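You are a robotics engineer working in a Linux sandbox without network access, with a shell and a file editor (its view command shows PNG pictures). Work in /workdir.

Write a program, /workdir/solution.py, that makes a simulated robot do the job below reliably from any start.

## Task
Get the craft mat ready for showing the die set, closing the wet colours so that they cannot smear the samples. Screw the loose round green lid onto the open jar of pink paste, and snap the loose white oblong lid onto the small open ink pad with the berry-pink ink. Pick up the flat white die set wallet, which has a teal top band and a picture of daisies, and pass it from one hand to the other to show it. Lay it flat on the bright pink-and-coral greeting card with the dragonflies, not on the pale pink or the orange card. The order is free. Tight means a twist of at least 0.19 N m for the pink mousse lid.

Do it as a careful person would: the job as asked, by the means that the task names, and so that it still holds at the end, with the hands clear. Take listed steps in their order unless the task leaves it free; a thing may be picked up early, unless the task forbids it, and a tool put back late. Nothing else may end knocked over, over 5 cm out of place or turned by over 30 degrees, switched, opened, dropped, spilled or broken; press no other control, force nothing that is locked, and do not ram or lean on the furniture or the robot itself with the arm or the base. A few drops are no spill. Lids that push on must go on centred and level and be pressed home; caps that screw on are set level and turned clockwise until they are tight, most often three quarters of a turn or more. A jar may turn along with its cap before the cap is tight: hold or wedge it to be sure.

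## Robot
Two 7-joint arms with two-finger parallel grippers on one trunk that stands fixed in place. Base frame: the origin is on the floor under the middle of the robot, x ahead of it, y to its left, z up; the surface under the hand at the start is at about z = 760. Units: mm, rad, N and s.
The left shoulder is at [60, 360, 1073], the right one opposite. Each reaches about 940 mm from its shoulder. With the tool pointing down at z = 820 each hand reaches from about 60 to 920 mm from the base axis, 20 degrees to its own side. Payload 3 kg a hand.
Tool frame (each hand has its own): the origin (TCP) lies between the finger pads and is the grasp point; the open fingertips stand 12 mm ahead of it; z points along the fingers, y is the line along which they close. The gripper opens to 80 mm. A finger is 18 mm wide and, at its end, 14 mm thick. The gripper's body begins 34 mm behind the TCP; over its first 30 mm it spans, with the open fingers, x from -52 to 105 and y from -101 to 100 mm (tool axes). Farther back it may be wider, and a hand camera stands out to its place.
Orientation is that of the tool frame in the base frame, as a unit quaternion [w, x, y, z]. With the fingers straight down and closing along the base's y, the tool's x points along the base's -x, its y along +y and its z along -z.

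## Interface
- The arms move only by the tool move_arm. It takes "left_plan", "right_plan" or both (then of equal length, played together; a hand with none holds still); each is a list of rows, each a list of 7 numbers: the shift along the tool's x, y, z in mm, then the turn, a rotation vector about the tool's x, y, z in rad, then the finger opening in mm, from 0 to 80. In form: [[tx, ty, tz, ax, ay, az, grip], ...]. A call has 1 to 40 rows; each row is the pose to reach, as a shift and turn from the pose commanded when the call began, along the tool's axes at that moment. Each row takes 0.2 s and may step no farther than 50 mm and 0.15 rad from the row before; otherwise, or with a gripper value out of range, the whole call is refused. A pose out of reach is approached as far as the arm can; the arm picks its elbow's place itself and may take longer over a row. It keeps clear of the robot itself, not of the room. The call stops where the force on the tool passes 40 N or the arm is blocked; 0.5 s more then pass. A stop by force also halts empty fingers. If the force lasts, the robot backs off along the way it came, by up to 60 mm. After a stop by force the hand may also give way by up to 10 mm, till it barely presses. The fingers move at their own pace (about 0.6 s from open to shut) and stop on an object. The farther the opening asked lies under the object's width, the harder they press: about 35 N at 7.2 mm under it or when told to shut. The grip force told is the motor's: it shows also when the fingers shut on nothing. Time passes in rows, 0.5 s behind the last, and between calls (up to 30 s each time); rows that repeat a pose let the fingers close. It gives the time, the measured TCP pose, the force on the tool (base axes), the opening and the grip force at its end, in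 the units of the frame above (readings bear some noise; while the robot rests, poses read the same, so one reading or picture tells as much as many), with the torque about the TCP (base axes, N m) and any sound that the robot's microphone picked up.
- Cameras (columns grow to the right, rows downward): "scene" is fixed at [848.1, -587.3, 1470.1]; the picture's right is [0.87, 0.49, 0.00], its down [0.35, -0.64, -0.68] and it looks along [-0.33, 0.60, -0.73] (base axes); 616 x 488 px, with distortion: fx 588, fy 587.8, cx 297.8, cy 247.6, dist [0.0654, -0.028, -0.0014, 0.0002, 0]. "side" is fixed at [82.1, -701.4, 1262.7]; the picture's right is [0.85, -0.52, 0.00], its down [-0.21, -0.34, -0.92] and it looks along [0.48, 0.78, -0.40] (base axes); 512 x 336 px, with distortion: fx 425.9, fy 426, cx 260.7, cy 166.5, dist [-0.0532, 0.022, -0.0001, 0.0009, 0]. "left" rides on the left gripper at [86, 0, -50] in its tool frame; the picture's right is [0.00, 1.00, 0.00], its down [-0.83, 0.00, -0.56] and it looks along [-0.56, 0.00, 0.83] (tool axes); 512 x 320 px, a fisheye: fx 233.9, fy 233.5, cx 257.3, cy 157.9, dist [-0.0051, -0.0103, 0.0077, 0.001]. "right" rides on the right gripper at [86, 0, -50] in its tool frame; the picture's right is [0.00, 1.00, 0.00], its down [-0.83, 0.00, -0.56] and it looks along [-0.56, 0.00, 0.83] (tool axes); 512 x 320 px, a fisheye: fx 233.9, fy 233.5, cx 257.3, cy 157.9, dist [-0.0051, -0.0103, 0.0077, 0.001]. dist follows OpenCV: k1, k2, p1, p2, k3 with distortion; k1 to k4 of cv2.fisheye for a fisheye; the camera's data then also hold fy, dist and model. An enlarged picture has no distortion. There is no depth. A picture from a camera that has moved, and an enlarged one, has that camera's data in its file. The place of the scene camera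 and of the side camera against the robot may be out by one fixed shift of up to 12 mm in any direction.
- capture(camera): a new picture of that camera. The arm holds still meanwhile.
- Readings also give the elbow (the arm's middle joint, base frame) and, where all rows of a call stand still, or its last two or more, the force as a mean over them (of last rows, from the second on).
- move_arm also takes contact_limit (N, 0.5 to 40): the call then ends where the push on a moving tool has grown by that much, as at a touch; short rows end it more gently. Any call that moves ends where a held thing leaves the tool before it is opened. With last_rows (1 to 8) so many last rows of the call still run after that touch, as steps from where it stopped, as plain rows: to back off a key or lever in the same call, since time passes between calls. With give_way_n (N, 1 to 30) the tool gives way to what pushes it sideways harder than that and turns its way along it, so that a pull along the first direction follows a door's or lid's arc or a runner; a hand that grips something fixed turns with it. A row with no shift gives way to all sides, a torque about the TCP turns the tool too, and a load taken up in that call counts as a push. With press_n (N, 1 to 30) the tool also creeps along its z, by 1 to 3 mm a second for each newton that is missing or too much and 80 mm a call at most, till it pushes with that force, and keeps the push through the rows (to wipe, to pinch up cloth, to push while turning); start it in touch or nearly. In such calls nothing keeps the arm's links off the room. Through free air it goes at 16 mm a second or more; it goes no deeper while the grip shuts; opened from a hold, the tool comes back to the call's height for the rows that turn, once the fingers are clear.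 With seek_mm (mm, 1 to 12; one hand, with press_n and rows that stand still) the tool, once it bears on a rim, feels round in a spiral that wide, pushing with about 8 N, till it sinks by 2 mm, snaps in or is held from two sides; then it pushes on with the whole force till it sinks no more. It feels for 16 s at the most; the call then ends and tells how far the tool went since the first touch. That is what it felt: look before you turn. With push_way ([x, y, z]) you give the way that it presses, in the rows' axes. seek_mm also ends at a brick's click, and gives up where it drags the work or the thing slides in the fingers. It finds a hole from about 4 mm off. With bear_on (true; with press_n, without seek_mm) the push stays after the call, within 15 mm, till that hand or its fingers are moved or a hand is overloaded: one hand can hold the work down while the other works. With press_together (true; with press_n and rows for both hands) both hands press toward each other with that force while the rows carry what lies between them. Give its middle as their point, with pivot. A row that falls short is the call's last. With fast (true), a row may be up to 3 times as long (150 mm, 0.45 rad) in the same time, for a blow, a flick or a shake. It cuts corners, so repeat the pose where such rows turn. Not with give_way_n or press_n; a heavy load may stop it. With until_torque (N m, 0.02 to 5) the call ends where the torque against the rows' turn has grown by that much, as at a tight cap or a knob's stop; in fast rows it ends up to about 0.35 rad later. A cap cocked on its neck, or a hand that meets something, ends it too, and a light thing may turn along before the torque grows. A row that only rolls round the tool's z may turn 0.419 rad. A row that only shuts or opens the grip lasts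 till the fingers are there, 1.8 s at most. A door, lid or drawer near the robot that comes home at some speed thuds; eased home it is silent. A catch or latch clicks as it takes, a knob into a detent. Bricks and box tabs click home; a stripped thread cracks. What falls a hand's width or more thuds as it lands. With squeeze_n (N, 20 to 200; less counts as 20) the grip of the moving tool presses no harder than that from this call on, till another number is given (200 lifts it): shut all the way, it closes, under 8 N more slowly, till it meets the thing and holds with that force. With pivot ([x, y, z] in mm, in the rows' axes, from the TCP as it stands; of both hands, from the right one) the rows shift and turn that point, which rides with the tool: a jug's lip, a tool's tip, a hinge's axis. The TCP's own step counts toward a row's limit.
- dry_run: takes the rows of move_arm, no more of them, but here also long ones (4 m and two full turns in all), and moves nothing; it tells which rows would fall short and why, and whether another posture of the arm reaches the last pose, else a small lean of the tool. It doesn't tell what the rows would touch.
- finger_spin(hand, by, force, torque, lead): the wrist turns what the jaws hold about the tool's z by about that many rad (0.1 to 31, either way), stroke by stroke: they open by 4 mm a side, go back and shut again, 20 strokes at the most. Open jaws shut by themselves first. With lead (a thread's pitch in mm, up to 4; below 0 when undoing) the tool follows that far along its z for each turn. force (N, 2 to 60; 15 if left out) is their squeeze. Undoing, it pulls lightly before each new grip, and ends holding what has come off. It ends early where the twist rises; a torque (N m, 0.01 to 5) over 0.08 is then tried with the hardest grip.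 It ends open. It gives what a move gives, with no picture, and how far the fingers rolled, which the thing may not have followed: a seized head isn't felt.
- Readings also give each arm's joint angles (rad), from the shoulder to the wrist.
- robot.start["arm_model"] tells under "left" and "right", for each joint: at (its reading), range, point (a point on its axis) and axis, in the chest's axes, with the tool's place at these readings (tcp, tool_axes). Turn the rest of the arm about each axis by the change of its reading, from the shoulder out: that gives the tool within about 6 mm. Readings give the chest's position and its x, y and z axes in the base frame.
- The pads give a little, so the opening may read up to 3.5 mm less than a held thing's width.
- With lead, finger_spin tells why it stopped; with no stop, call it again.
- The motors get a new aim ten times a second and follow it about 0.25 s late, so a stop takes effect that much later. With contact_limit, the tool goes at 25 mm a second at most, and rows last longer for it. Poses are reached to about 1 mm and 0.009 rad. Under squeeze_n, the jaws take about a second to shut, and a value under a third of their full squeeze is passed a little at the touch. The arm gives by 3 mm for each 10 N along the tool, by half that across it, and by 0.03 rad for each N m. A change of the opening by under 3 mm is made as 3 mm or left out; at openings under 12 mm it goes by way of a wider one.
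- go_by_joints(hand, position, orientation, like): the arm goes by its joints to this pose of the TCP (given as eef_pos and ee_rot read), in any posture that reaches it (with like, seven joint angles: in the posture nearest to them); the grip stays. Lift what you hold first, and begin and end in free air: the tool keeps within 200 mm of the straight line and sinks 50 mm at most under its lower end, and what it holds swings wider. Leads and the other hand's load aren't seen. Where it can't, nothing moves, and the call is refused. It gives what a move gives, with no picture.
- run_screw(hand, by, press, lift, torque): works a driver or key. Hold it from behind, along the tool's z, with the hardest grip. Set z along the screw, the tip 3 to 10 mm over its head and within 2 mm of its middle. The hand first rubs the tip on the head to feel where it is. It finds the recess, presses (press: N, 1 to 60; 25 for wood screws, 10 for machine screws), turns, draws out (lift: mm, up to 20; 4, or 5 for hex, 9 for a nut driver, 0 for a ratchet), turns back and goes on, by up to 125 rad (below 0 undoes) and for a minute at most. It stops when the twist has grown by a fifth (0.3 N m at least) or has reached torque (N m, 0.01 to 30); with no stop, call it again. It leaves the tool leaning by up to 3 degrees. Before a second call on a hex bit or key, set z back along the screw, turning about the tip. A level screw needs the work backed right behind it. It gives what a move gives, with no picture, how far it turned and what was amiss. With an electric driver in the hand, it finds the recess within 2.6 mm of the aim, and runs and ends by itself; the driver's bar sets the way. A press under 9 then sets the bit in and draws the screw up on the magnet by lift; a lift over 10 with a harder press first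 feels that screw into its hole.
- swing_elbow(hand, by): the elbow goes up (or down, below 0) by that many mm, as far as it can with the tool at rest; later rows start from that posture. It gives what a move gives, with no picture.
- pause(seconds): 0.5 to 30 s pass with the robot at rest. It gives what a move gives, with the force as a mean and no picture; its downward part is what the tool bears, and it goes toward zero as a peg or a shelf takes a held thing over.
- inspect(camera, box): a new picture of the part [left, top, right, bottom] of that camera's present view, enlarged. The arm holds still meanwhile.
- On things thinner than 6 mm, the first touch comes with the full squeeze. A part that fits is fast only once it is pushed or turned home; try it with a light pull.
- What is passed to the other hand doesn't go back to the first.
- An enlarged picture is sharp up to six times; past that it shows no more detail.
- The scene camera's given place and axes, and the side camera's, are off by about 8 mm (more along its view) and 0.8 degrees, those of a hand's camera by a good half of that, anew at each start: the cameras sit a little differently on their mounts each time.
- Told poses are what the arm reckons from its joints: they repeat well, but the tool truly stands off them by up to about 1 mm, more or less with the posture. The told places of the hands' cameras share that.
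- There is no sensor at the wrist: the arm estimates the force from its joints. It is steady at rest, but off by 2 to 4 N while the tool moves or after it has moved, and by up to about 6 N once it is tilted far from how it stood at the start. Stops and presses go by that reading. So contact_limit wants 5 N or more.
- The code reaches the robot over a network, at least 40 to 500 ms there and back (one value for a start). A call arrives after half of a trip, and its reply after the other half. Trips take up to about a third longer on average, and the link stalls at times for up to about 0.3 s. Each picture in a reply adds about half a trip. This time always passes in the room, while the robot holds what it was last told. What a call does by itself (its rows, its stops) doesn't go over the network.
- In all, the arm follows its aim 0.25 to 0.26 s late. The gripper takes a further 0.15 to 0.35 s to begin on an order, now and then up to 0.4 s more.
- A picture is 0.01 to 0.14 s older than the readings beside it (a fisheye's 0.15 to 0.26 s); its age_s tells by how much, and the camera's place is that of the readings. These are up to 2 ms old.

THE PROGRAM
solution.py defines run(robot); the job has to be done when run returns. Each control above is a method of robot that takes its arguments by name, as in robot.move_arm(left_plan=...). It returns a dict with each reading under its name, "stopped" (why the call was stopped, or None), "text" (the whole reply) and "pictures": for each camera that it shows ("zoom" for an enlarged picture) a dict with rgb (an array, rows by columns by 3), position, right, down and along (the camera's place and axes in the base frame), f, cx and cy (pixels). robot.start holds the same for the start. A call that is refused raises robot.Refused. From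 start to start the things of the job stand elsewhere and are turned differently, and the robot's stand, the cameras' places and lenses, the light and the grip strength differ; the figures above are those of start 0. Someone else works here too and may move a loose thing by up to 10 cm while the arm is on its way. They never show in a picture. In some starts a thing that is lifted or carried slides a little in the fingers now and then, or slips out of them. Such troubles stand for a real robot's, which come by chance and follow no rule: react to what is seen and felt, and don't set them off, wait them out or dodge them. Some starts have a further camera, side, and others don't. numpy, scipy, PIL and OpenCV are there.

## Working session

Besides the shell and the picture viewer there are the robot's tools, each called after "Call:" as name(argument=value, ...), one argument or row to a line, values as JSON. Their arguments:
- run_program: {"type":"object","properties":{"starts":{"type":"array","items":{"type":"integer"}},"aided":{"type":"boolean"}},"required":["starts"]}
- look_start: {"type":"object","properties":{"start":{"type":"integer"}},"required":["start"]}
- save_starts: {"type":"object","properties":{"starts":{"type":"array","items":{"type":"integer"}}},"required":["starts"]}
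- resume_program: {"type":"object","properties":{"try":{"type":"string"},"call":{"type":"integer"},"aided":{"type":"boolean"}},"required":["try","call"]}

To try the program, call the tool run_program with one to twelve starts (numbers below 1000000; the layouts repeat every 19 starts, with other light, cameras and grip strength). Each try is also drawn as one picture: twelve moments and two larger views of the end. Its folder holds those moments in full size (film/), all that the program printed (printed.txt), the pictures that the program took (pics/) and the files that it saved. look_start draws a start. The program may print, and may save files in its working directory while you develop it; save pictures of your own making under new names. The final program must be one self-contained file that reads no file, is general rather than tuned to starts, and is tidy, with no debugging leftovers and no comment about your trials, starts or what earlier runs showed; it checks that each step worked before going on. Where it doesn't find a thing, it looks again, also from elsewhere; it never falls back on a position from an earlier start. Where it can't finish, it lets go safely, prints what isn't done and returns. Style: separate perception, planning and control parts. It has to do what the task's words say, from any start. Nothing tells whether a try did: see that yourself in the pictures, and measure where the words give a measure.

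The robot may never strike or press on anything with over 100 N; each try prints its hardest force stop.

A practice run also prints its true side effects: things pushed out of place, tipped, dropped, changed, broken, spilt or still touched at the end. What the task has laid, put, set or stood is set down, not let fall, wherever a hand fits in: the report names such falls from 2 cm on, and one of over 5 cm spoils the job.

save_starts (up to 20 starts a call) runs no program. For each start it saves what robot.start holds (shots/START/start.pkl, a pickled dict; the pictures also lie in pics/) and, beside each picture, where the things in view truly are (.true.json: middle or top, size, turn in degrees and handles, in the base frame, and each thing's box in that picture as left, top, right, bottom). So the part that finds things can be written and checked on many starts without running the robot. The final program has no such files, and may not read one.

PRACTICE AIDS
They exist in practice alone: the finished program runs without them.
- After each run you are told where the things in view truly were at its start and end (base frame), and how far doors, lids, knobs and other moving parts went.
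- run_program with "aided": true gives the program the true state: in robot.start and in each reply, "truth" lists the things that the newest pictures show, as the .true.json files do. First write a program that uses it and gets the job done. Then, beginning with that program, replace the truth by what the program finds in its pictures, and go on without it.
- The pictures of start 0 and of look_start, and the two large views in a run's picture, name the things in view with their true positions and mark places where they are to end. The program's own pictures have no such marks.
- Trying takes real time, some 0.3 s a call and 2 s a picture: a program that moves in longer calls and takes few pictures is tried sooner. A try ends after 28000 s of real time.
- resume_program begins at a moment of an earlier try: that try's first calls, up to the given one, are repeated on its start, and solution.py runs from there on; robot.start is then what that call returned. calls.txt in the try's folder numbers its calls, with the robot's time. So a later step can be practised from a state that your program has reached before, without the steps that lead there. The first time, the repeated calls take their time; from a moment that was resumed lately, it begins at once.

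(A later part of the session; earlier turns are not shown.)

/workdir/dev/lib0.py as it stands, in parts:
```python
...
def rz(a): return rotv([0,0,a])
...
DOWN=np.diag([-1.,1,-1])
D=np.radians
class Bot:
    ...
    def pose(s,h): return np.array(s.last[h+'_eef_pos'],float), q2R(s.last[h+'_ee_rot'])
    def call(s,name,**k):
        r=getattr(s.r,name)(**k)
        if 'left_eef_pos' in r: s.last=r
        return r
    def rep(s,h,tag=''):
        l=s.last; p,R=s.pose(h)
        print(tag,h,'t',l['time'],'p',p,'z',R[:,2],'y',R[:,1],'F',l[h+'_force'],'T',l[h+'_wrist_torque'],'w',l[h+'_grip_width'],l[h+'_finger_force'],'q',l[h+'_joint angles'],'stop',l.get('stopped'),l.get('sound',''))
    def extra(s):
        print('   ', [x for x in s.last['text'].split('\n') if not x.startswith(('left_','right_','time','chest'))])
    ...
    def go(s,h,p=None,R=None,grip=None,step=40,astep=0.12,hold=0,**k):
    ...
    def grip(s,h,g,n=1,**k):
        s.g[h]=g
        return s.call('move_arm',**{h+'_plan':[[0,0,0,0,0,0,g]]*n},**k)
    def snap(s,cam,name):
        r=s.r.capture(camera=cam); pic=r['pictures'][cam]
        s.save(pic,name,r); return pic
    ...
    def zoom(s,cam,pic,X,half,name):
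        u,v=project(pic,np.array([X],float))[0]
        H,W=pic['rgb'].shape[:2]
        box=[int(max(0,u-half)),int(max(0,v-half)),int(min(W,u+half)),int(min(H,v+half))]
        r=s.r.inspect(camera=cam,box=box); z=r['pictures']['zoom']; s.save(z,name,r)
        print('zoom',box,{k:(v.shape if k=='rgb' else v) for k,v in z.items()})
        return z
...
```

```bash
cd /workdir; ls runs/002_start0 runs/002_start0/*/; head -c 2500 runs/002_start0/printed.txt; cat runs/002_start0/calls.txt | head -30; cat > dev/mont.py <<'E'
import sys,pickle,cv2,numpy as np
def load(f):
    if f.endswith('.pkl'): return pickle.load(open(f,'rb'))['pic']['rgb'][...,::-1]
    return cv2.imread(f)
def mont(ims,cols,w,out):
    ims=[cv2.resize(i,(w,int(i.shape[0]*w/i.shape[1])),interpolation=cv2.INTER_CUBIC) for i in ims]
    rows=[]
    for k in range(0,len(ims),cols):
        r=ims[k:k+cols]; h=max(i.shape[0] for i in r)
        r=[np.pad(i,((0,h-i.shape[0]),(0,0),(0,0))) for i in r]
        while len(r)<cols: r.append(r[0]*0)
        rows.append(np.hstack(r))
    cv2.imwrite(out,np.vstack(rows))
if __name__=='__main__':
    mont([load(f) for f in sys.argv[3:]],int(sys.argv[1]),int(sys.argv[2]),'/workdir/pics/v.png')
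E
```

```text
runs/002_start0:
a.pkl
a1.pkl
a2.pkl
a3.pkl
b.pkl
b1.pkl
b2.pkl
c.pkl
c1.pkl
calls.txt
d.pkl
d1.pkl
d2.pkl
d3.pkl
d4.pkl
film
film.png
pics
printed.txt
s.pkl
s1.pkl
s2.pkl
s3.pkl
solution.py

runs/002_start0/film/:
00_0s.png
01_0s.png
02_5s.png
03_5s.png
04_5s.png
05_5s.png
06_10s.png
07_10s.png
08_10s.png
09_10s.png
10_14s.png
11_14s.png

runs/002_start0/pics/:
000_left.json
000_left.png
000_right.json
000_right.png
000_scene.json
000_scene.png
000_side.json
000_side.png
002_right.json
002_right.png
003_zoom.json
003_zoom.png
004_zoom.json
004_zoom.png
005_zoom.json
005_zoom.png
008_right.json
008_right.png
009_zoom.json
009_zoom.png
010_zoom.json
010_zoom.png
012_right.json
012_right.png
013_zoom.json
013_zoom.png
014_scene.json
014_scene.png
015_zoom.json
015_zoom.png
016_zoom.json
016_zoom.png
017_zoom.json
017_zoom.png
018_side.json
018_side.png
019_zoom.json
019_zoom.png
020_zoom.json
020_zoom.png
021_zoom.json
021_zoom.png
022_zoom.json
022_zoom.png
<class 'list'> ['pink mousse jar', 'pink dye ink pad', 'die set wallet', 'dragonfly greeting card', 'yellow blending tool', 'pink blending tool', 'coral dye pad lid', 'coral dye ink pad', 'wooden stamp', 'pink dye pad lid', 'white blending tool', 'dragonfly greeting card front', 'yellow pigment pad lid', 'yellow pigment ink pad', 'red pigment pad lid']
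/workdir/runs/002_start0
 right t 1.7 p [ 419.6 -110.1  899.8] z [ 0. -0. -1.] y [ 0.  1. -0.] F [1.3, 0.6, 2.0] T [0.17, 0.15, 0.06] w 80.0 0.0 q [0.274, -0.014, 0.335, 2.602, 0.003, 0.553, 0.607] stop None 
dict_keys(['stopped', 'text', 'time', 'left_eef_pos', 'left_ee_rot', 'left_force', 'left_wrist_torque', 'left_grip_width', 'left_finger_force', 'left_joint angles', 'left_elbow', 'right_eef_pos', 'right_ee_rot', 'right_force', 'right_wrist_torque', 'right_grip_width', 'right_finger_force', 'right_joint angles', 'right_elbow', "right joints allow a turn about the tool's z of", 'chest position', 'chest axes', 'truth', 'pictures']) []
    ["right joints allow a turn about the tool's z of: [1.396, -4.189]"]
zoom [117, 31, 257, 171] {'position': array([ 333.4, -110.8,  949. ]), 'right': array([0., 1., 0.]), 'down': array([ 0.83, -0.  ,  0.56]), 'along': array([ 0.56, -0.  , -0.83]), 'f': 653.5, 'cx': 512.6, 'cy': 467.1, 'age_s': 0.188, 'rgb': (512, 512, 3)}
zoom [258, 31, 398, 171] {'position': array([ 333.4, -110.8,  949. ]), 'right': array([0., 1., 0.]), 'down': array([ 0.83, -0.  ,  0.56]), 'along': array([ 0.56, -0.  , -0.83]), 'f': 652.5, 'cx': -2.0, 'cy': 467.0, 'age_s': 0.197, 'rgb': (512, 512, 3)}
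zoom [137, 151, 277, 291] {'position': array([ 333.4, -110.8,  949. ]), 'right': array([0., 1., 0.]), 'down': array([ 0.83, -0.  ,  0.56]), 'along': array([ 0.56, -0.  , -0.83]), 'f': 678.6, 'cx': 444.6, 'cy': 21.8, 'age_s': 0.186, 'rgb': (512, 512, 3)}
 right t 5.1 p [ 560.  -159.5  879.6] z [-0.  0. -1.] y [-0.  1.  0.] F [-0.2, 0.6, 3.1] T [-0.05, -0.12, 0.15] w 80.0 0.0 q [0.161, 0.279, 0.215, 2.26, -0.096, 0.613, 0.445] stop None 
zoom [153, 27, 333, 207] {'position': array([ 473.8, -160.4,  928.8]), 'right': array([-0.,  1.,  0.]), 'down': array([ 0.83, -0.  ,  0.56]), 'along': array([ 0.56,  0.  , -0.83]), 'f': 553.3, 'cx': 301.7, 'cy': 382.0, 'age_s': 0.198, 'rgb': (512, 512, 3)}
zoom [192, 247, 262, 317] {'position': array([ 473.8, -160.4,  928.9]), 'right': array([-0.,  1.,  0.]), 'down': array([ 0.83, -0.  ,  0.56]), 'along': array([ 0.56,  0.  , -0.83]), 'f': 1156.1, 'cx': 442.1, 'cy': -464.4, '1 1.7 s move_arm
2 2.0 s capture
3 2.5 s inspect
4 3.0 s inspect
5 3.4 s inspect
6 5.1 s move_arm
7 5.4 s capture
8 5.9 s inspect
9 6.4 s inspect
10 8.6 s move_arm
11 8.9 s capture
12 9.4 s inspect
13 9.8 s capture
14 10.3 s inspect
15 10.8 s inspect
16 11.3 s inspect
17 11.7 s capture
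18 12.1 s inspect
19 12.6 s inspect
20 13.0 s inspect
21 13.4 s inspect
```

```bash
cd /workdir/runs/002_start0; python3 ../../dev/mont.py 3 512 a1.pkl a2.pkl a3.pkl b1.pkl b2.pkl c1.pkl; cp ../../pics/v.png ../../pics/v1.png; python3 ../../dev/mont.py 3 560 s1.pkl s2.pkl s3.pkl d1.pkl d2.pkl d3.pkl d4.pkl a.pkl c.pkl
```

```text
(no output)
```

View /workdir/pics/v1.png

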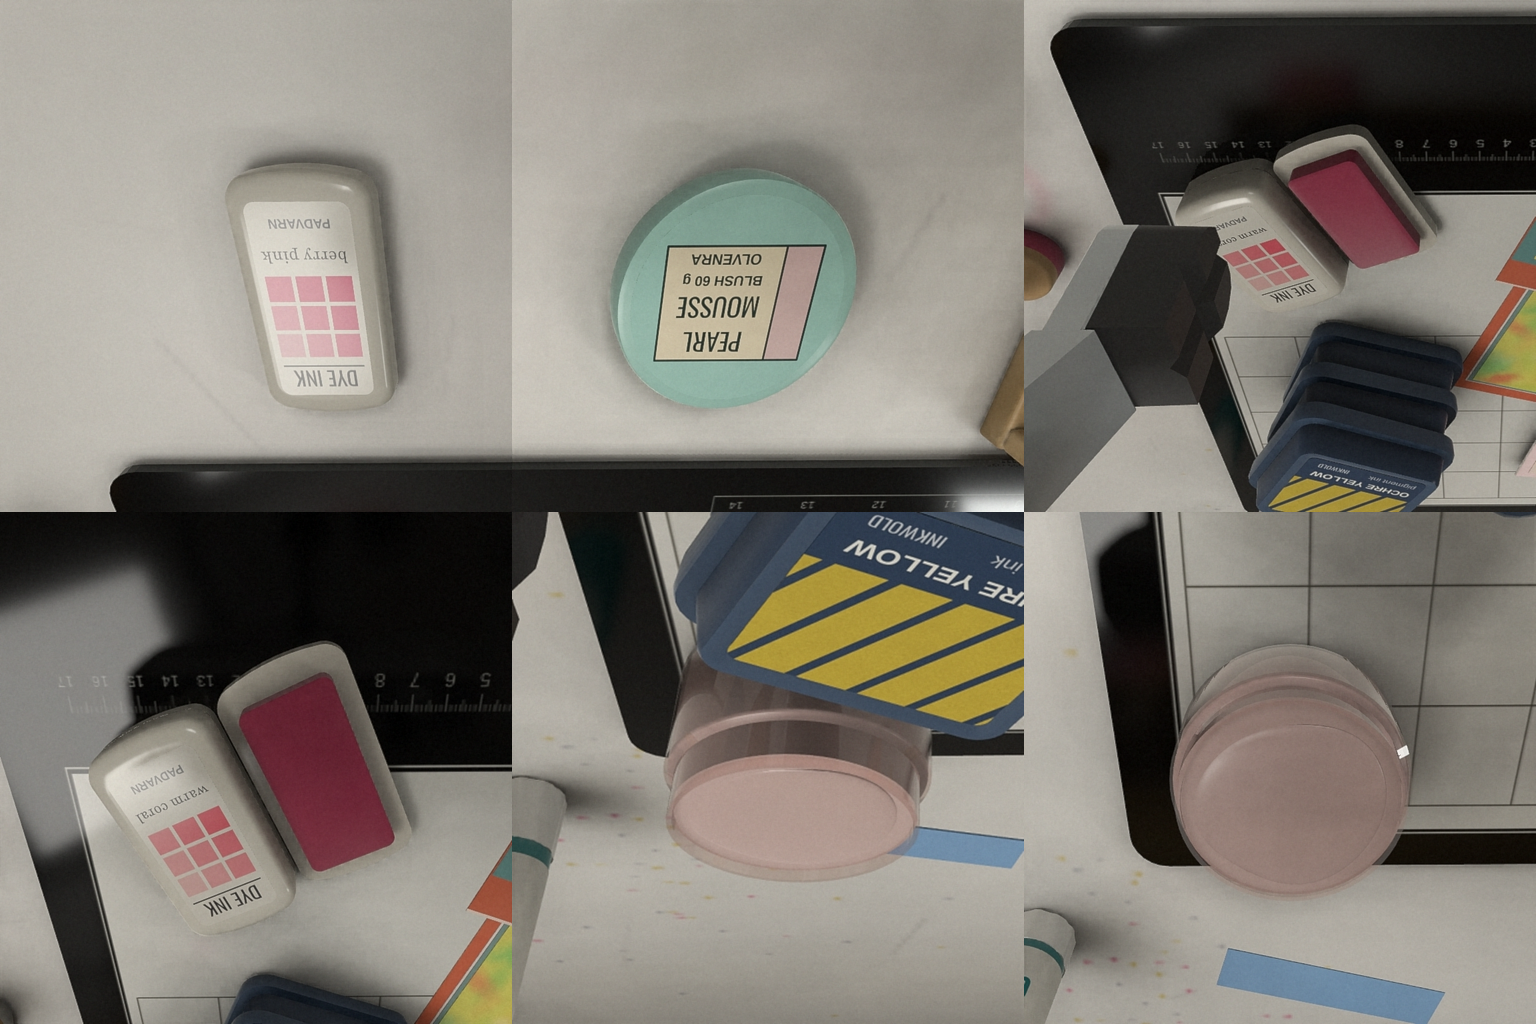

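View /workdir/pics/v.png

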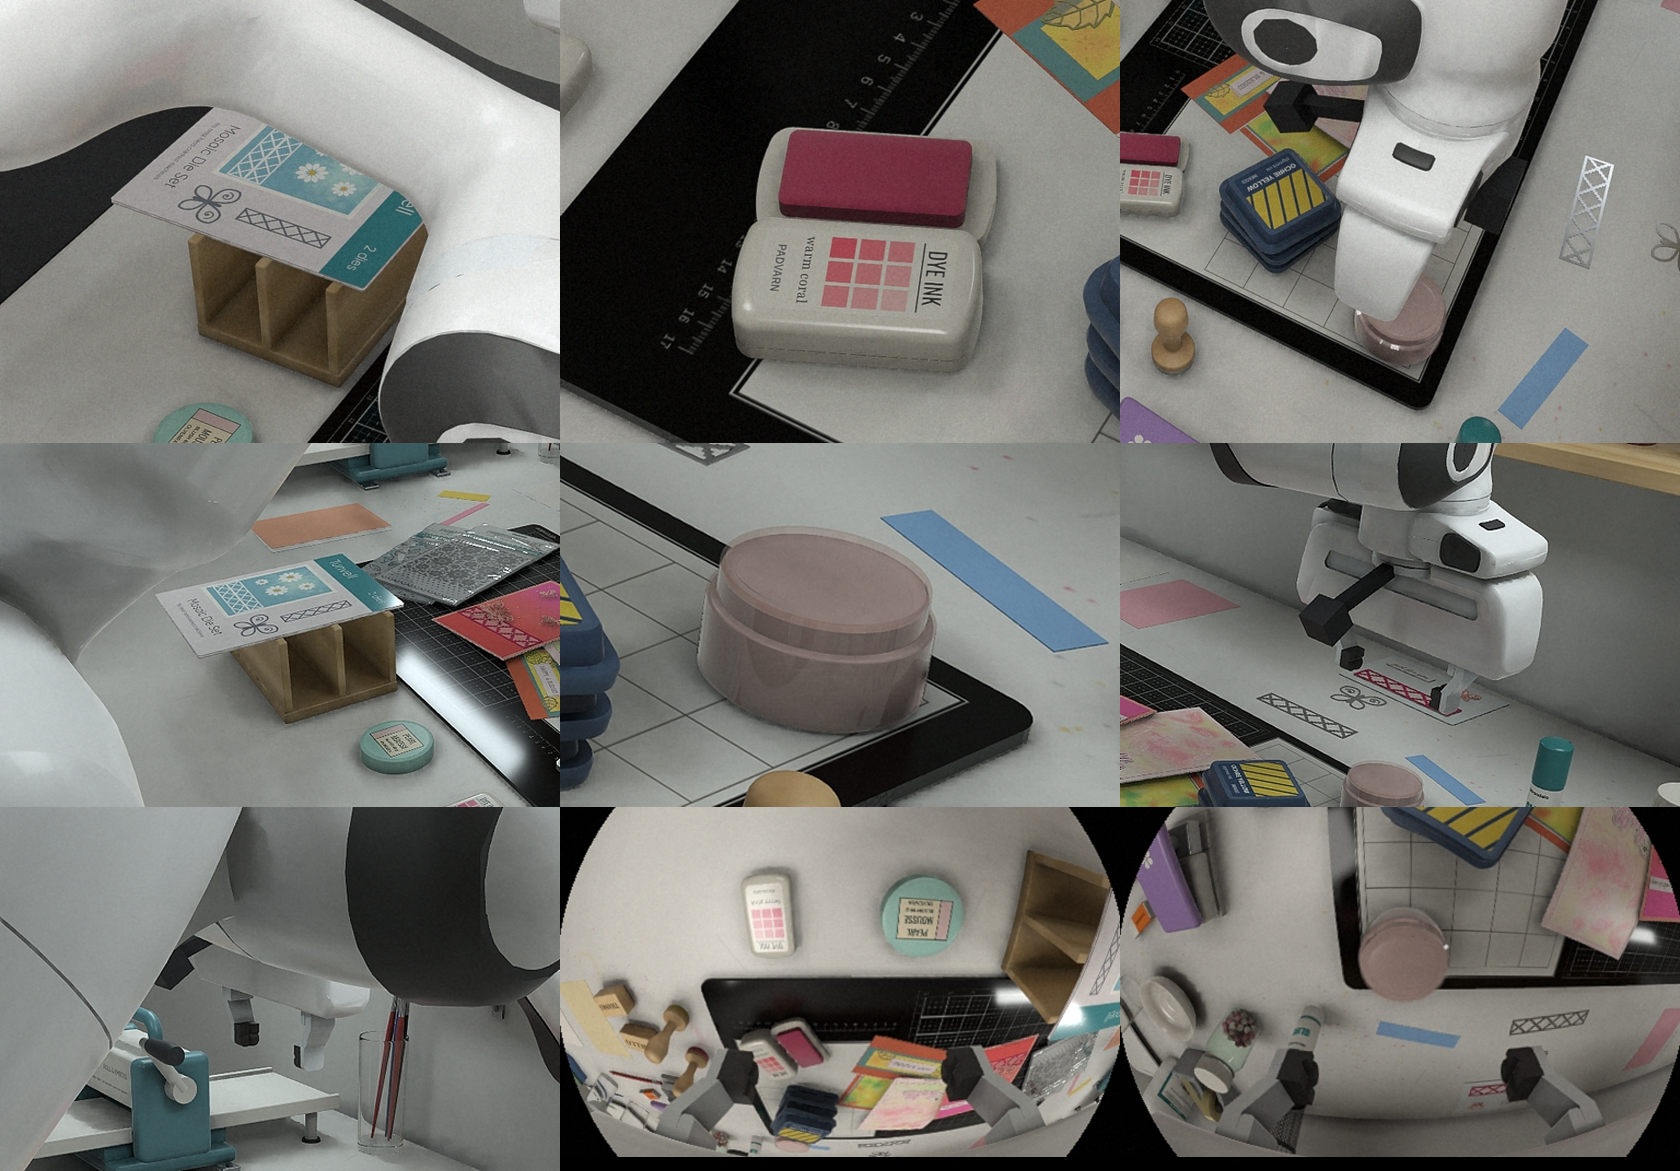

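```bash
cd /workdir && cat > dev/e2.py <<'E'
def run(robot):
    b=Bot(robot); h='right'
    b.go('left',[450,330,1050],DOWN)
    Ra=rz(D(90))@DOWN; Rb=rz(D(114))@DOWN
    b.go(h,[400,-170,860],Ra); b.rep(h)
    b.go(h,[400,-170,790],Ra); b.rep(h)
    b.go(h,[400,-170,774.5],Ra,step=10); b.rep(h)
    pic=b.snap(h,'a')
    b.grip(h,0); b.rep(h,'grip'); b.extra()
    b.go(h,[400,-170,860],Ra); b.rep(h)
    pic=b.snap(h,'b'); b.zoom(h,pic,[400,-170,855],130,'b1')
    b.go(h,[539,-157,860],Rb); b.rep(h)
    b.go(h,[539,-157,800],Rb); b.rep(h)
    b.go(h,[539,-157,797],Rb); b.rep(h)
    pic=b.snap(h,'c')
    b.go(h,[539,-157,780],Rb,step=2,contact_limit=6); b.rep(h,'touch'); b.extra()
    r=b.grip(h,0,n=10,press_n=25); b.rep(h,'press'); b.extra()
    sc=b.snap('side','s'); b.zoom('side',sc,[539,-157,790],40,'s1')
    b.grip(h,80); b.rep(h,'open');b.extra()
    b.go(h,[539,-157,880],Rb); b.rep(h)
    r=robot.capture(camera='scene'); print([t for t in r['truth'] if 'dye' in t['name']])
    b.zoom('scene',r['pictures']['scene'],[539,-157,780],40,'s2')
    # green lid
    b.go(h,[400,-50,900],DOWN); b.rep(h)
    b.go(h,[400,-50,790],DOWN); b.rep(h)
    b.go(h,[400,-50,774.5],DOWN,step=10); b.rep(h)
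    b.grip(h,0); b.rep(h,'grip'); b.extra()
    b.go(h,[400,-50,900],DOWN); b.rep(h)
    pic=b.snap(h,'d'); b.zoom(h,pic,[400,-50,895],130,'d1')
    R=rz(D(60))@DOWN
    b.go(h,[786,-202,900],R); b.rep(h)
    b.go(h,[786,-202,825],R); b.rep(h)
    b.go(h,[786,-202,822],R); b.rep(h)
    b.go(h,[786,-202,800],R,step=2,contact_limit=6); b.rep(h,'touch'); b.extra()
    b.zoom('side',sc,[786,-202,800],40,'s3')
    r=b.grip(h,0,n=5,press_n=10); b.rep(h,'press'); b.extra()
    for k in range(5):
        r=b.call('move_arm',right_plan=[[0,0,0,0,0,0.1*i,0] for i in range(1,6)],press_n=15); b.rep(h,'turn'); b.extra()
        r=robot.capture(camera='scene'); print([t for t in r['truth'] if 'mousse' in t['name']])
    for j in range(2):
        b.grip(h,80); b.rep(h,'open')
        p,_=b.pose(h)
        b.go(h,[786,-202,p[2]],rz(D(90))@DOWN); b.grip(h,0); b.rep(h,'regrip')
        for k in range(6):
            r=b.call('move_arm',right_plan=[[0,0,0,0,0,0.1*i,0] for i in range(1,6)],press_n=15); b.rep(h,'turn'); b.extra()
            r=robot.capture(camera='scene'); print([t for t in r['truth'] if 'mousse' in t['name']])
    b.grip(h,80)
    b.go(h,[750,-202,950]); b.rep(h)
    b.zoom('side',sc,[786,-202,800],40,'s4')
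E
cat dev/lib0.py dev/e2.py > solution.py
```

```text
(no output)
```

Call:
run_program(
  starts=[0],
  aided=true,
)

```text
start 0: the program ran to its end; ended at 112 s after 77 calls; force stops 0; side effects: none; picture: runs/003_start0/film.png
truly, at the start (base frame, mm): pink mousse jar middle [786.0, -202.0, 784.0], turned 152.0 degrees; pink dye ink pad middle [539.0, -157.0, 773.0], turned -66.0 degrees; die set wallet middle [362.0, 130.0, 848.0], turned -90.0 degrees; dragonfly greeting card middle [646.0, 99.0, 769.0], turned -85.0 degrees; yellow blending tool middle [510.0, -305.0, 796.0], turned -90.0 degrees; pink blending tool middle [580.0, -305.0, 796.0], turned -90.0 degrees; coral dye pad lid middle [556.0, -194.0, 778.0], turned -66.0 degrees; coral dye ink pad middle [556.0, -194.0, 773.0], turned -66.0 degrees; wooden stamp middle [485.0, -405.0, 772.0], turned -82.0 degrees; pink dye pad lid middle [400.0, -170.0, 766.0], turned -90.0 degrees; wooden stamp middle [550.0, -390.0, 772.0], turned -96.0 degrees; white blending tool middle [650.0, -302.0, 796.0], turned -90.0 degrees; dragonfly greeting card front middle [646.0, 99.0, 771.0], turned to -0.0 degrees (shut 0.0, open 178.0); yellow pigment pad lid middle [669.0, -168.0, 815.0], turned -119.0 degrees; yellow pigment ink pad middle [669.0, -168.0, 809.0], turned -119.0 degrees; red pigment pad lid middle [670.0, -166.0, 797.0], turned -114.0 degrees
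truly, at the end (base frame, mm): pink mousse jar middle [781.0, -203.0, 784.0], turned 9.0 degrees; pink dye ink pad middle [541.0, -156.0, 773.0], turned -66.0 degrees; die set wallet middle [364.0, 135.0, 848.0], turned -89.0 degrees; dragonfly greeting card middle [646.0, 99.0, 769.0], turned -85.0 degrees; pink mousse lid middle [781.0, -203.0, 800.0], turned -156.0 degrees; yellow pigment pad lid middle [669.0, -168.0, 815.0], turned -119.0 degrees; yellow pigment ink pad middle [669.0, -168.0, 809.0], turned -119.0 degrees; red pigment pad lid middle [670.0, -166.0, 797.0], turned -114.0 degrees; red pigment ink pad middle [670.0, -166.0, 791.0], turned -114.0 degrees; green pigment pad lid middle [668.0, -163.0, 779.0], turned -112.0 degrees; green pigment ink pad middle [668.0, -163.0, 773.0], turned -112.0 degrees; glue stick middle [865.0, -295.0, 808.0], turned -90.0 degrees; white blending tool middle [650.0, -302.0, 796.0], turned -90.0 degrees; blue card offcut middle [895.0, -185.0, 760.0], turned -16.0 degrees; punch lever middle [699.0, -390.0, 807.0], turned to -0.0 degrees (shut 0.0, open 15.0); lid middle [880.0, -390.0, 844.0], turned -90.0 degrees
truly, parts that move: dragonfly greeting card front turns from 0 (shut) to 178 (open) degrees: -0 at the start, -0 to -0 on the way, -0 at the end; die wallet cover turns from 0 (shut) to 178 (open) degrees: -0 at the start, -0 to -0 on the way, -0 at the end; orange card flap turns from 0 (shut) to 178 (open) degrees: -0 at the start, -0 to -0 on the way, -0 at the end; punch lever turns from 0 (shut) to 15 (open) degrees: -0 at the start, -0 to -0 on the way, -0 at the end
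rn about the tool's z of: [2.269, -4.189]"]
[{'name': 'pink mousse jar', 'centre': [787.0, -203.0, 784.0], 'size': [66.0, 66.0, 36.0], 'yaw': 93.0, 'tilt': 0, 'foot_top_z': [766.0, 802.0]}, {'name': 'pink mousse lid', 'centre': [787.0, -203.0, 800.0], 'size': [67.0, 67.0, 14.0], 'yaw': -71.0, 'tilt': 0, 'foot_top_z': [793.0, 806.0]}]
turn right t 102.0 p [ 785.8 -201.8  789.9] z [-0.    0.01 -1.  ] y [0.42 0.91 0.01] F [-2.0, 0.4, 16.3] T [0.23, 0.09, -0.11] w 68.4 34.8 q [0.305, 0.984, -0.127, 1.29, 0.145, 0.876, 0.572] stop None 
    ["right joints allow a turn about the tool's z of: [1.745, -4.712]"]
[{'name': 'pink mousse jar', 'centre': [787.0, -203.0, 784.0], 'size': [66.0, 66.0, 36.0], 'yaw': 64.0, 'tilt': 0, 'foot_top_z': [766.0, 802.0]}, {'name': 'pink mousse lid', 'centre': [787.0, -203.0, 800.0], 'size': [67.0, 67.0, 14.0], 'yaw': -100.0, 'tilt': 0, 'foot_top_z': [793.0, 806.0]}]
turn right t 104.7 p [ 785.6 -201.5  789.8] z [ 0.    0.01 -1.  ] y [0.8  0.6  0.01] F [-1.7, 2.6, 14.9] T [0.15, -0.12, 0.19] w 68.4 35.1 q [0.368, 0.991, -0.213, 1.292, 0.237, 0.881, 1.025] stop None 
    ["right joints allow a turn about the tool's z of: [1.222, -5.061]"]
[{'name': 'pink mousse jar', 'centre': [786.0, -203.0, 784.0], 'size': [66.0, 66.0, 36.0], 'yaw': 36.0, 'tilt': 0, 'foot_top_z': [766.0, 802.0]}, {'name': 'pink mousse lid', 'centre': [786.0, -203.0, 800.0], 'size': [67.0, 67.0, 14.0], 'yaw': -128.0, 'tilt': 0, 'foot_top_z': [793.0, 806.0]}]
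turn right t 106.9 p [ 785.6 -201.7  789.8] z [ 0.  0. -1.] y [0.99 0.14 0.  ] F [0.3, 1.1, 16.5] T [0.14, -0.11, 0.15] w 68.4 34.9 q [0.428, 1.005, -0.297, 1.288, 0.326, 0.892, 1.484] stop None 
    ["right joints allow a turn about the tool's z of: [0.698, -5.585]"]
[{'name': 'pink mousse jar', 'centre': [786.0, -203.0, 784.0], 'size': [66.0, 66.0, 36.0], 'yaw': 8.0, 'tilt': 0, 'foot_top_z': [766.0, 802.0]}, {'name': 'pink mousse lid', 'centre': [786.0, -203.0, 800.0], 'size': [67.0, 67.0, 14.0], 'yaw': -157.0, 'tilt': 0, 'foot_top_z': [793.0, 806.0]}]
 right t 111.4 p [ 749.8 -202.9  940.8] z [-0.01  0.   -1.  ] y [ 0.99  0.14 -0.01] F [0.3, 0.5, -0.7] T [0.18, -0.04, 0.12] w 80.0 0.2 q [0.503, 0.658, -0.356, 1.492, 0.255, 1.049, 1.515] stop None 
zoom [377, 174, 457, 254] {'position': array([  82.1, -701.4, 1262.7]), 'right': array([ 0.85, -0.52,  0.  ]), 'down': array([-0.21, -0.34, -0.92]), 'along': array([ 0.48,  0.78, -0.4 ]), 'f': 1749.5, 'cx': -391.4, 'cy': -30.9, 'age_s': 0.114, 'rgb': (333, 512, 3)}
```

```bash
cd /workdir/runs/003_start0; grep -v "^zoom" printed.txt | sed -e "s/\"right joints allow a turn about the tool's z of: [^\"]*\"//" -e "s/'size': \[[^]]*\], //g" | grep -v '^ *\[\]$' | cut -c1-330; python3 ../../dev/mont.py 4 420 a.pkl b.pkl b1.pkl c.pkl s1.pkl s2.pkl d.pkl d1.pkl s3.pkl s4.pkl
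```

```text
 right t 5.7 p [ 399.9 -169.8  859.7] z [-0.  0. -1.] y [-1.   -0.01  0.  ] F [1.0, 0.1, 1.3] T [0.2, 0.13, 0.06] w 80.0 0.0 q [0.387, -0.012, 0.124, 2.761, 0.014, 0.394, -1.077] stop None 
 right t 7.0 p [ 399.3 -170.   790. ] z [ 0. -0. -1.] y [-1.    0.01 -0.  ] F [0.6, -1.4, 3.4] T [0.45, -0.06, 0.13] w 80.0 0.0 q [0.41, 0.237, 0.072, 2.733, -0.127, 0.169, -0.96] stop None 
 right t 8.2 p [ 401.4 -169.8  774.5] z [ 0. -0. -1.] y [-1.    0.01 -0.  ] F [-0.3, -0.7, 4.1] T [0.28, -0.03, 0.08] w 80.0 0.0 q [0.426, 0.297, 0.049, 2.716, -0.147, 0.127, -0.946] stop None 
grip right t 10.6 p [ 401.1 -169.7  774.6] z [ 0.01 -0.   -1.  ] y [-1.   -0.   -0.01] F [-0.9, 0.4, 3.9] T [0.09, -0.14, 0.08] w 67.0 34.7 q [0.426, 0.295, 0.051, 2.717, -0.15, 0.126, -0.949] stop None 
 right t 12.0 p [ 400.5 -170.5  860.5] z [-0.01  0.   -1.  ] y [-1.   -0.    0.01] F [0.1, -0.3, 0.0] T [0.15, -0.16, -0.05] w 67.0 34.2 q [0.33, -0.016, 0.18, 2.759, 0.019, 0.403, -1.079] stop None 
 right t 14.7 p [ 539.2 -157.3  859.4] z [-0.  0. -1.] y [-0.91 -0.4   0.  ] F [0.4, 0.7, 1.8] T [-0.13, 0.01, 0.07] w 66.7 34.3 q [0.239, 0.279, 0.154, 2.33, -0.08, 0.538, -1.531] stop None 
 right t 15.9 p [ 538.6 -156.6  800.2] z [ 0.  0. -1.] y [-0.91 -0.41 -0.01] F [0.0, 0.4, 0.1] T [-0.03, -0.07, -0.01] w 66.7 34.7 q [0.288, 0.424, 0.101, 2.316, -0.101, 0.401, -1.522] stop None 
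 right t 16.9 p [ 539.1 -157.7  797.5] z [-0.01 -0.   -1.  ] y [-0.91 -0.4   0.01] F [1.8, -1.2, 3.2] T [0.26, 0.13, 0.03] w 66.7 34.7 q [0.288, 0.433, 0.098, 2.307, -0.101, 0.41, -1.515] stop None 
touch right t 19.1 p [ 539.8 -157.   791.7] z [-0.01 -0.   -1.  ] y [-0.91 -0.4   0.01] F [0.4, -0.3, 2.5] T [0.22, 0.0, 0.16] w 66.7 34.1 q [0.29, 0.449, 0.096, 2.302, -0.106, 0.4, -1.511] stop stopped in row 5 (right hand): the force on the tool changed by as much as was asked; the commanded pose now lies on the row's line, as
    [, "stopped in row 5 (right hand): the force on the tool changed by as much as was asked; the commanded pose now lies on the row's line, as far along as the tool got"]
press right t 21.9 p [ 541.4 -156.3  789.8] z [ 0.  0. -1.] y [-0.91 -0.4  -0.  ] F [-3.4, -0.5, 25.1] T [0.03, 0.14, 0.11] w 66.7 34.2 q [0.29, 0.457, 0.096, 2.297, -0.11, 0.389, -1.508] stop None 
    [, 'heard: snap']
open right t 25.0 p [ 541.7 -156.2  790.1] z [ 0.  0. -1.] y [-0.91 -0.4  -0.  ] F [-0.9, 0.5, 3.0] T [-0.12, -0.1, -0.02] w 79.8 0.0 q [0.29, 0.456, 0.096, 2.299, -0.112, 0.389, -1.506] stop None 
 right t 26.4 p [ 536.8 -157.   869.3] z [-0. -0. -1.] y [-0.91 -0.4   0.  ] F [1.4, 1.0, 1.1] T [-0.13, 0.21, -0.18] w 79.8 0.0 q [0.257, 0.251, 0.141, 2.335, -0.068, 0.562, -1.536] stop None 
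[{'name': 'pink dye ink pad', 'centre': [541.0, -156.0, 773.0], 'yaw': -66.0, 'tilt': 0, 'foot_top_z': [766.0, 779.0]}, {'name': 'pink dye pad lid', 'centre': [541.0, -156.0, 778.0], 'yaw': -66.0, 'tilt': 0, 'foot_top_z': [772.0, 784.0]}, {'name': 'coral dye pad lid', 'centre': [556.0, -194.0, 778.0], 'yaw': -66.0, 'tilt': 0, 'f
 right t 31.6 p [399.9 -50.8 900.2] z [-0. -0. -1.] y [-0.  1. -0.] F [1.4, -0.1, 0.6] T [0.13, 0.15, -0.16] w 79.8 0.1 q [0.602, 0.04, 0.134, 2.529, -0.01, 0.578, 0.742] stop None 
 right t 33.0 p [399.6 -50.1 789.6] z [ 0.  0. -1.] y [-0.  1.  0.] F [-0.1, 1.2, 2.9] T [-0.06, 0.0, 0.13] w 79.8 0.0 q [0.625, 0.349, 0.093, 2.51, -0.113, 0.281, 0.824] stop None 
 right t 34.2 p [400.5 -49.9 774.7] z [ 0.  0. -1.] y [0. 1. 0.] F [-1.0, -0.7, 4.0] T [0.17, -0.18, 0.21] w 79.8 0.0 q [0.639, 0.394, 0.077, 2.498, -0.127, 0.25, 0.834] stop None 
grip right t 36.1 p [400.4 -49.9 774.8] z [ 0.  0. -1.] y [0. 1. 0.] F [-1.0, -0.7, 4.0] T [0.18, -0.18, 0.21] w 66.1 35.1 q [0.639, 0.394, 0.077, 2.498, -0.127, 0.248, 0.836] stop None 
 right t 37.7 p [399.9 -50.2 899.8] z [-0. -0. -1.] y [ 0.  1. -0.] F [0.1, 0.3, -0.5] T [0.0, 0.09, -0.05] w 66.1 34.6 q [0.586, 0.04, 0.15, 2.531, -0.012, 0.572, 0.749] stop None 
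 right t 41.8 p [ 786.7 -200.9  898.2] z [-0.  0. -1.] y [-0.87  0.5   0.  ] F [1.1, -1.1, 1.0] T [0.05, 0.18, 0.0] w 66.1 35.2 q [0.161, 0.805, 0.079, 1.309, -0.063, 1.031, -0.803] stop None 
 right t 43.3 p [ 785.9 -202.2  824.7] z [-0.  0. -1.] y [-0.87  0.5   0.  ] F [-0.4, 0.4, 1.9] T [0.09, -0.15, 0.0] w 66.1 35.3 q [0.159, 0.915, 0.075, 1.312, -0.072, 0.918, -0.799] stop None 
 right t 44.3 p [ 785.8 -202.   822.6] z [ 0.   -0.01 -1.  ] y [-0.87  0.5  -0.01] F [1.6, 0.1, 0.1] T [0.09, 0.23, -0.01] w 66.1 34.9 q [0.166, 0.916, 0.07, 1.316, -0.077, 0.909, -0.792] stop None 
touch right t 46.6 p [ 785.9 -201.9  810.8] z [-0.  0. -1.] y [-0.87  0.5   0.  ] F [-0.4, 0.4, 3.5] T [0.07, 0.01, 0.1] w 66.1 35.1 q [0.161, 0.941, 0.075, 1.306, -0.073, 0.899, -0.798] stop stopped in row 8 (right hand): the force on the tool changed by as much as was asked; the commanded pose now lies on the row's line, as fa
    [, "stopped in row 8 (right hand): the force on the tool changed by as much as was asked; the commanded pose now lies on the row's line, as far along as the tool got"]
press right t 48.9 p [ 786.9 -201.8  810.7] z [ 0.  0. -1.] y [-0.87  0.5  -0.  ] F [-2.7, -0.6, 9.5] T [0.12, 0.03, 0.04] w 66.1 35.2 q [0.161, 0.944, 0.073, 1.3, -0.073, 0.899, -0.798] stop None 
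turn right t 50.8 p [ 787.8 -201.3  810.4] z [ 0.  0. -1.] y [-0.53  0.85  0.  ] F [-2.1, 0.9, 13.1] T [0.02, 0.02, 0.2] w 66.1 35.1 q [0.223, 0.946, -0.012, 1.297, 0.014, 0.897, -0.346] stop None 
[{'name': 'pink mousse jar', 'centre': [787.0, -201.0, 784.0], 'yaw': 151.0, 'tilt': 0, 'foot_top_z': [766.0, 802.0]}, {'name': 'pink mousse lid', 'centre': [787.0, -201.0, 802.0], 'yaw': -58.0, 'tilt': 0, 'foot_top_z': [795.0, 809.0]}]
turn right t 53.0 p [ 788.  -201.2  810.2] z [ 0. -0. -1.] y [-0.05  1.   -0.  ] F [-2.7, -0.2, 15.7] T [-0.1, -0.15, 0.14] w 66.1 34.5 q [0.288, 0.949, -0.101, 1.295, 0.103, 0.899, 0.113] stop None 
[{'name': 'pink mousse jar', 'centre': [788.0, -201.0, 784.0], 'yaw': 151.0, 'tilt': 0, 'foot_top_z': [766.0, 802.0]}, {'name': 'pink mousse lid', 'centre': [788.0, -201.0, 802.0], 'yaw': -87.0, 'tilt': 0, 'foot_top_z': [795.0, 809.0]}]
turn right t 55.4 p [ 788.1 -201.2  810. ] z [ 0.01  0.   -1.  ] y [0.44 0.9  0.  ] F [2.4, 0.1, 11.0] T [-0.11, 0.03, 0.13] w 66.1 34.7 q [0.349, 0.955, -0.187, 1.299, 0.192, 0.899, 0.576] stop None 
[{'name': 'pink mousse jar', 'centre': [788.0, -201.0, 784.0], 'yaw': 150.0, 'tilt': 0, 'foot_top_z': [766.0, 802.0]}, {'name': 'pink mousse lid', 'centre': [788.0, -201.0, 802.0], 'yaw': -116.0, 'tilt': 0, 'foot_top_z': [795.0, 809.0]}]
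turn right t 57.7 p [ 788.3 -201.1  809.7] z [ 0. -0. -1.] y [0.81 0.58 0.  ] F [-2.4, -2.0, 14.1] T [0.02, -0.1, -0.06] w 66.1 35.1 q [0.408, 0.972, -0.271, 1.285, 0.279, 0.918, 1.031] stop None 
[{'name': 'pink mousse jar', 'centre': [788.0, -201.0, 784.0], 'yaw': 150.0, 'tilt': 0, 'foot_top_z': [766.0, 802.0]}, {'name': 'pink mousse lid', 'centre': [788.0, -201.0, 801.0], 'yaw': -144.0, 'tilt': 0, 'foot_top_z': [795.0, 808.0]}]
turn right t 60.1 p [ 788.3 -201.1  809.5] z [ 0. -0. -1.] y [0.99 0.12 0.  ] F [-1.7, -0.8, 14.1] T [0.09, -0.11, 0.05] w 66.1 35.2 q [0.464, 0.99, -0.353, 1.281, 0.363, 0.932, 1.496] stop None 
[{'name': 'pink mousse jar', 'centre': [788.0, -201.0, 784.0], 'yaw': 150.0, 'tilt': 0, 'foot_top_z': [766.0, 802.0]}, {'name': 'pink mousse lid', 'centre': [788.0, -201.0, 801.0], 'yaw': -173.0, 'tilt': 0, 'foot_top_z': [794.0, 808.0]}]
open right t 62.2 p [ 788.3 -201.2  809.5] z [ 0. -0. -1.] y [0.99 0.12 0.  ] F [-0.2, 0.7, 2.2] T [0.09, -0.05, 0.14] w 80.0 0.2 q [0.464, 0.988, -0.353, 1.283, 0.363, 0.932, 1.496] stop None 
regrip right t 70.0 p [ 783.8 -202.6  800.8] z [-0.  0. -1.] y [-1. -0.  0.] F [1.5, 0.6, 1.9] T [0.03, 0.13, 0.13] w 67.3 34.9 q [0.07, 0.963, 0.199, 1.307, -0.208, 0.894, -1.255] stop None 
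turn right t 71.8 p [ 785.5 -201.8  800.5] z [ 0.    0.01 -1.  ] y [-0.88  0.48  0.  ] F [-4.8, -1.5, 16.1] T [0.02, -0.07, 0.11] w 67.3 35.0 q [0.129, 0.962, 0.115, 1.302, -0.115, 0.883, -0.806] stop None 
[{'name': 'pink mousse jar', 'centre': [786.0, -200.0, 784.0], 'yaw': 147.0, 'tilt': 0, 'foot_top_z': [766.0, 802.0]}, {'name': 'pink mousse lid', 'centre': [786.0, -200.0, 801.0], 'yaw': 158.0, 'tilt': 0, 'foot_top_z': [794.0, 808.0]}]
turn right t 74.1 p [ 785.4 -201.3  800.2] z [ 0.    0.01 -1.  ] y [-0.54  0.84  0.  ] F [-1.7, -1.5, 11.7] T [0.22, 0.05, -0.16] w 67.3 35.3 q [0.195, 0.955, 0.026, 1.309, -0.023, 0.873, -0.349] stop None 
[{'name': 'pink mousse jar', 'centre': [786.0, -200.0, 784.0], 'yaw': 147.0, 'tilt': 0, 'foot_top_z': [766.0, 802.0]}, {'name': 'pink mousse lid', 'centre': [786.0, -200.0, 801.0], 'yaw': 129.0, 'tilt': 0, 'foot_top_z': [794.0, 808.0]}]
turn right t 76.3 p [ 785.9 -200.8  800. ] z [ 0.01  0.01 -1.  ] y [-0.08  1.    0.01] F [1.9, 0.2, 16.2] T [-0.18, 0.16, -0.07] w 67.3 34.8 q [0.26, 0.956, -0.061, 1.309, 0.072, 0.871, 0.105] stop None 
[{'name': 'pink mousse jar', 'centre': [787.0, -201.0, 784.0], 'yaw': 146.0, 'tilt': 0, 'foot_top_z': [766.0, 802.0]}, {'name': 'pink mousse lid', 'centre': [787.0, -201.0, 801.0], 'yaw': 100.0, 'tilt': 0, 'foot_top_z': [794.0, 807.0]}]
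turn right t 78.6 p [ 786.  -200.6  799.9] z [ 0.01  0.01 -1.  ] y [0.41 0.91 0.01] F [-1.2, 0.5, 14.1] T [0.19, -0.02, -0.02] w 67.3 34.8 q [0.323, 0.965, -0.148, 1.302, 0.162, 0.88, 0.557] stop None 
[{'name': 'pink mousse jar', 'centre': [787.0, -201.0, 784.0], 'yaw': 145.0, 'tilt': 0, 'foot_top_z': [766.0, 802.0]}, {'name': 'pink mousse lid', 'centre': [787.0, -201.0, 800.0], 'yaw': 72.0, 'tilt': 0, 'foot_top_z': [793.0, 807.0]}]
turn right t 81.0 p [ 786.1 -200.9  799.6] z [ 0.01  0.   -1.  ] y [0.8  0.6  0.01] F [1.6, 0.8, 13.4] T [0.09, 0.04, -0.1] w 67.3 35.4 q [0.386, 0.976, -0.236, 1.3, 0.253, 0.888, 1.016] stop None 
[{'name': 'pink mousse jar', 'centre': [787.0, -202.0, 784.0], 'yaw': 144.0, 'tilt': 0, 'foot_top_z': [766.0, 802.0]}, {'name': 'pink mousse lid', 'centre': [787.0, -202.0, 800.0], 'yaw': 43.0, 'tilt': 0, 'foot_top_z': [793.0, 807.0]}]
turn right t 83.2 p [ 786.4 -200.9  799.4] z [ 0.01  0.   -1.  ] y [0.99 0.15 0.01] F [-1.0, 0.2, 13.6] T [0.29, -0.05, -0.04] w 67.3 35.2 q [0.443, 0.993, -0.318, 1.293, 0.342, 0.902, 1.471] stop None 
[{'name': 'pink mousse jar', 'centre': [786.0, -202.0, 784.0], 'yaw': 143.0, 'tilt': 0, 'foot_top_z': [766.0, 802.0]}, {'name': 'pink mousse lid', 'centre': [786.0, -202.0, 800.0], 'yaw': 14.0, 'tilt': 0, 'foot_top_z': [793.0, 807.0]}]
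open right t 85.6 p [ 786.4 -200.7  799.4] z [ 0.01  0.   -1.  ] y [0.99 0.15 0.01] F [-0.3, -1.1, -0.3] T [0.16, -0.1, -0.07] w 80.0 0.0 q [0.443, 0.991, -0.318, 1.293, 0.342, 0.902, 1.471] stop None 
regrip right t 93.3 p [ 783.6 -203.6  790. ] z [-0.01  0.   -1.  ] y [-1.    0.01  0.01] F [-1.1, 0.4, 4.7] T [0.17, -0.23, -0.06] w 68.4 34.8 q [0.051, 0.988, 0.223, 1.299, -0.234, 0.888, -1.241] stop None 
turn right t 95.1 p [ 784.5 -202.1  789.8] z [-0.    0.01 -1.  ] y [-0.88  0.48  0.01] F [-3.2, 1.3, 14.0] T [0.27, 0.06, -0.05] w 68.4 35.3 q [0.113, 0.983, 0.136, 1.293, -0.138, 0.878, -0.787] stop None 
[{'name': 'pink mousse jar', 'centre': [785.0, -201.0, 784.0], 'yaw': 140.0, 'tilt': 0, 'foot_top_z': [766.0, 802.0]}, {'name': 'pink mousse lid', 'centre': [785.0, -201.0, 800.0], 'yaw': -14.0, 'tilt': 0, 'foot_top_z': [793.0, 806.0]}]
turn right t 97.3 p [ 785.6 -202.7  789.9] z [-0.    0.01 -1.  ] y [-0.54  0.84  0.01] F [-3.0, 0.4, 16.6] T [0.22, 0.09, 0.07] w 68.4 35.4 q [0.176, 0.979, 0.051, 1.295, -0.045, 0.869, -0.339] stop None 
[{'name': 'pink mousse jar', 'centre': [787.0, -202.0, 784.0], 'yaw': 121.0, 'tilt': 0, 'foot_top_z': [766.0, 802.0]}, {'name': 'pink mousse lid', 'centre': [787.0, -202.0, 800.0], 'yaw': -43.0, 'tilt': 0, 'foot_top_z': [793.0, 806.0]}]
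turn right t 99.7 p [ 785.4 -202.9  789.9] z [-0.    0.01 -1.  ] y [-0.07  1.    0.01] F [-2.0, -1.6, 16.1] T [0.35, -0.05, 0.07] w 68.4 35.1 q [0.241, 0.977, -0.038, 1.297, 0.051, 0.869, 0.117] stop None 
[{'name': 'pink mousse jar', 'centre': [787.0, -203.0, 784.0], 'yaw': 93.0, 'tilt': 0, 'foot_top_z': [766.0, 802.0]}, {'name': 'pink mousse lid', 'centre': [787.0, -203.0, 800.0], 'yaw': -71.0, 'tilt': 0, 'foot_top_z': [793.0, 806.0]}]
turn right t 102.0 p [ 785.8 -201.8  789.9] z [-0.    0.01 -1.  ] y [0.42 0.91 0.01] F [-2.0, 0.4, 16.3] T [0.23, 0.09, -0.11] w 68.4 34.8 q [0.305, 0.984, -0.127, 1.29, 0.145, 0.876, 0.572] stop None 
[{'name': 'pink mousse jar', 'centre': [787.0, -203.0, 784.0], 'yaw': 64.0, 'tilt': 0, 'foot_top_z': [766.0, 802.0]}, {'name': 'pink mousse lid', 'centre': [787.0, -203.0, 800.0], 'yaw': -100.0, 'tilt': 0, 'foot_top_z': [793.0, 806.0]}]
turn right t 104.7 p [ 785.6 -201.5  789.8] z [ 0.    0.01 -1.  ] y [0.8  0.6  0.01] F [-1.7, 2.6, 14.9] T [0.15, -0.12, 0.19] w 68.4 35.1 q [0.368, 0.991, -0.213, 1.292, 0.237, 0.881, 1.025] stop None 
[{'name': 'pink mousse jar', 'centre': [786.0, -203.0, 784.0], 'yaw': 36.0, 'tilt': 0, 'foot_top_z': [766.0, 802.0]}, {'name': 'pink mousse lid', 'centre': [786.0, -203.0, 800.0], 'yaw': -128.0, 'tilt': 0, 'foot_top_z': [793.0, 806.0]}]
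turn right t 106.9 p [ 785.6 -201.7  789.8] z [ 0.  0. -1.] y [0.99 0.14 0.  ] F [0.3, 1.1, 16.5] T [0.14, -0.11, 0.15] w 68.4 34.9 q [0.428, 1.005, -0.297, 1.288, 0.326, 0.892, 1.484] stop None 
[{'name': 'pink mousse jar', 'centre': [786.0, -203.0, 784.0], 'yaw': 8.0, 'tilt': 0, 'foot_top_z': [766.0, 802.0]}, {'name': 'pink mousse lid', 'centre': [786.0, -203.0, 800.0], 'yaw': -157.0, 'tilt': 0, 'foot_top_z': [793.0, 806.0]}]
 right t 111.4 p [ 749.8 -202.9  940.8] z [-0.01  0.   -1.  ] y [ 0.99  0.14 -0.01] F [0.3, 0.5, -0.7] T [0.18, -0.04, 0.12] w 80.0 0.2 q [0.503, 0.658, -0.356, 1.492, 0.255, 1.049, 1.515] stop None 
```

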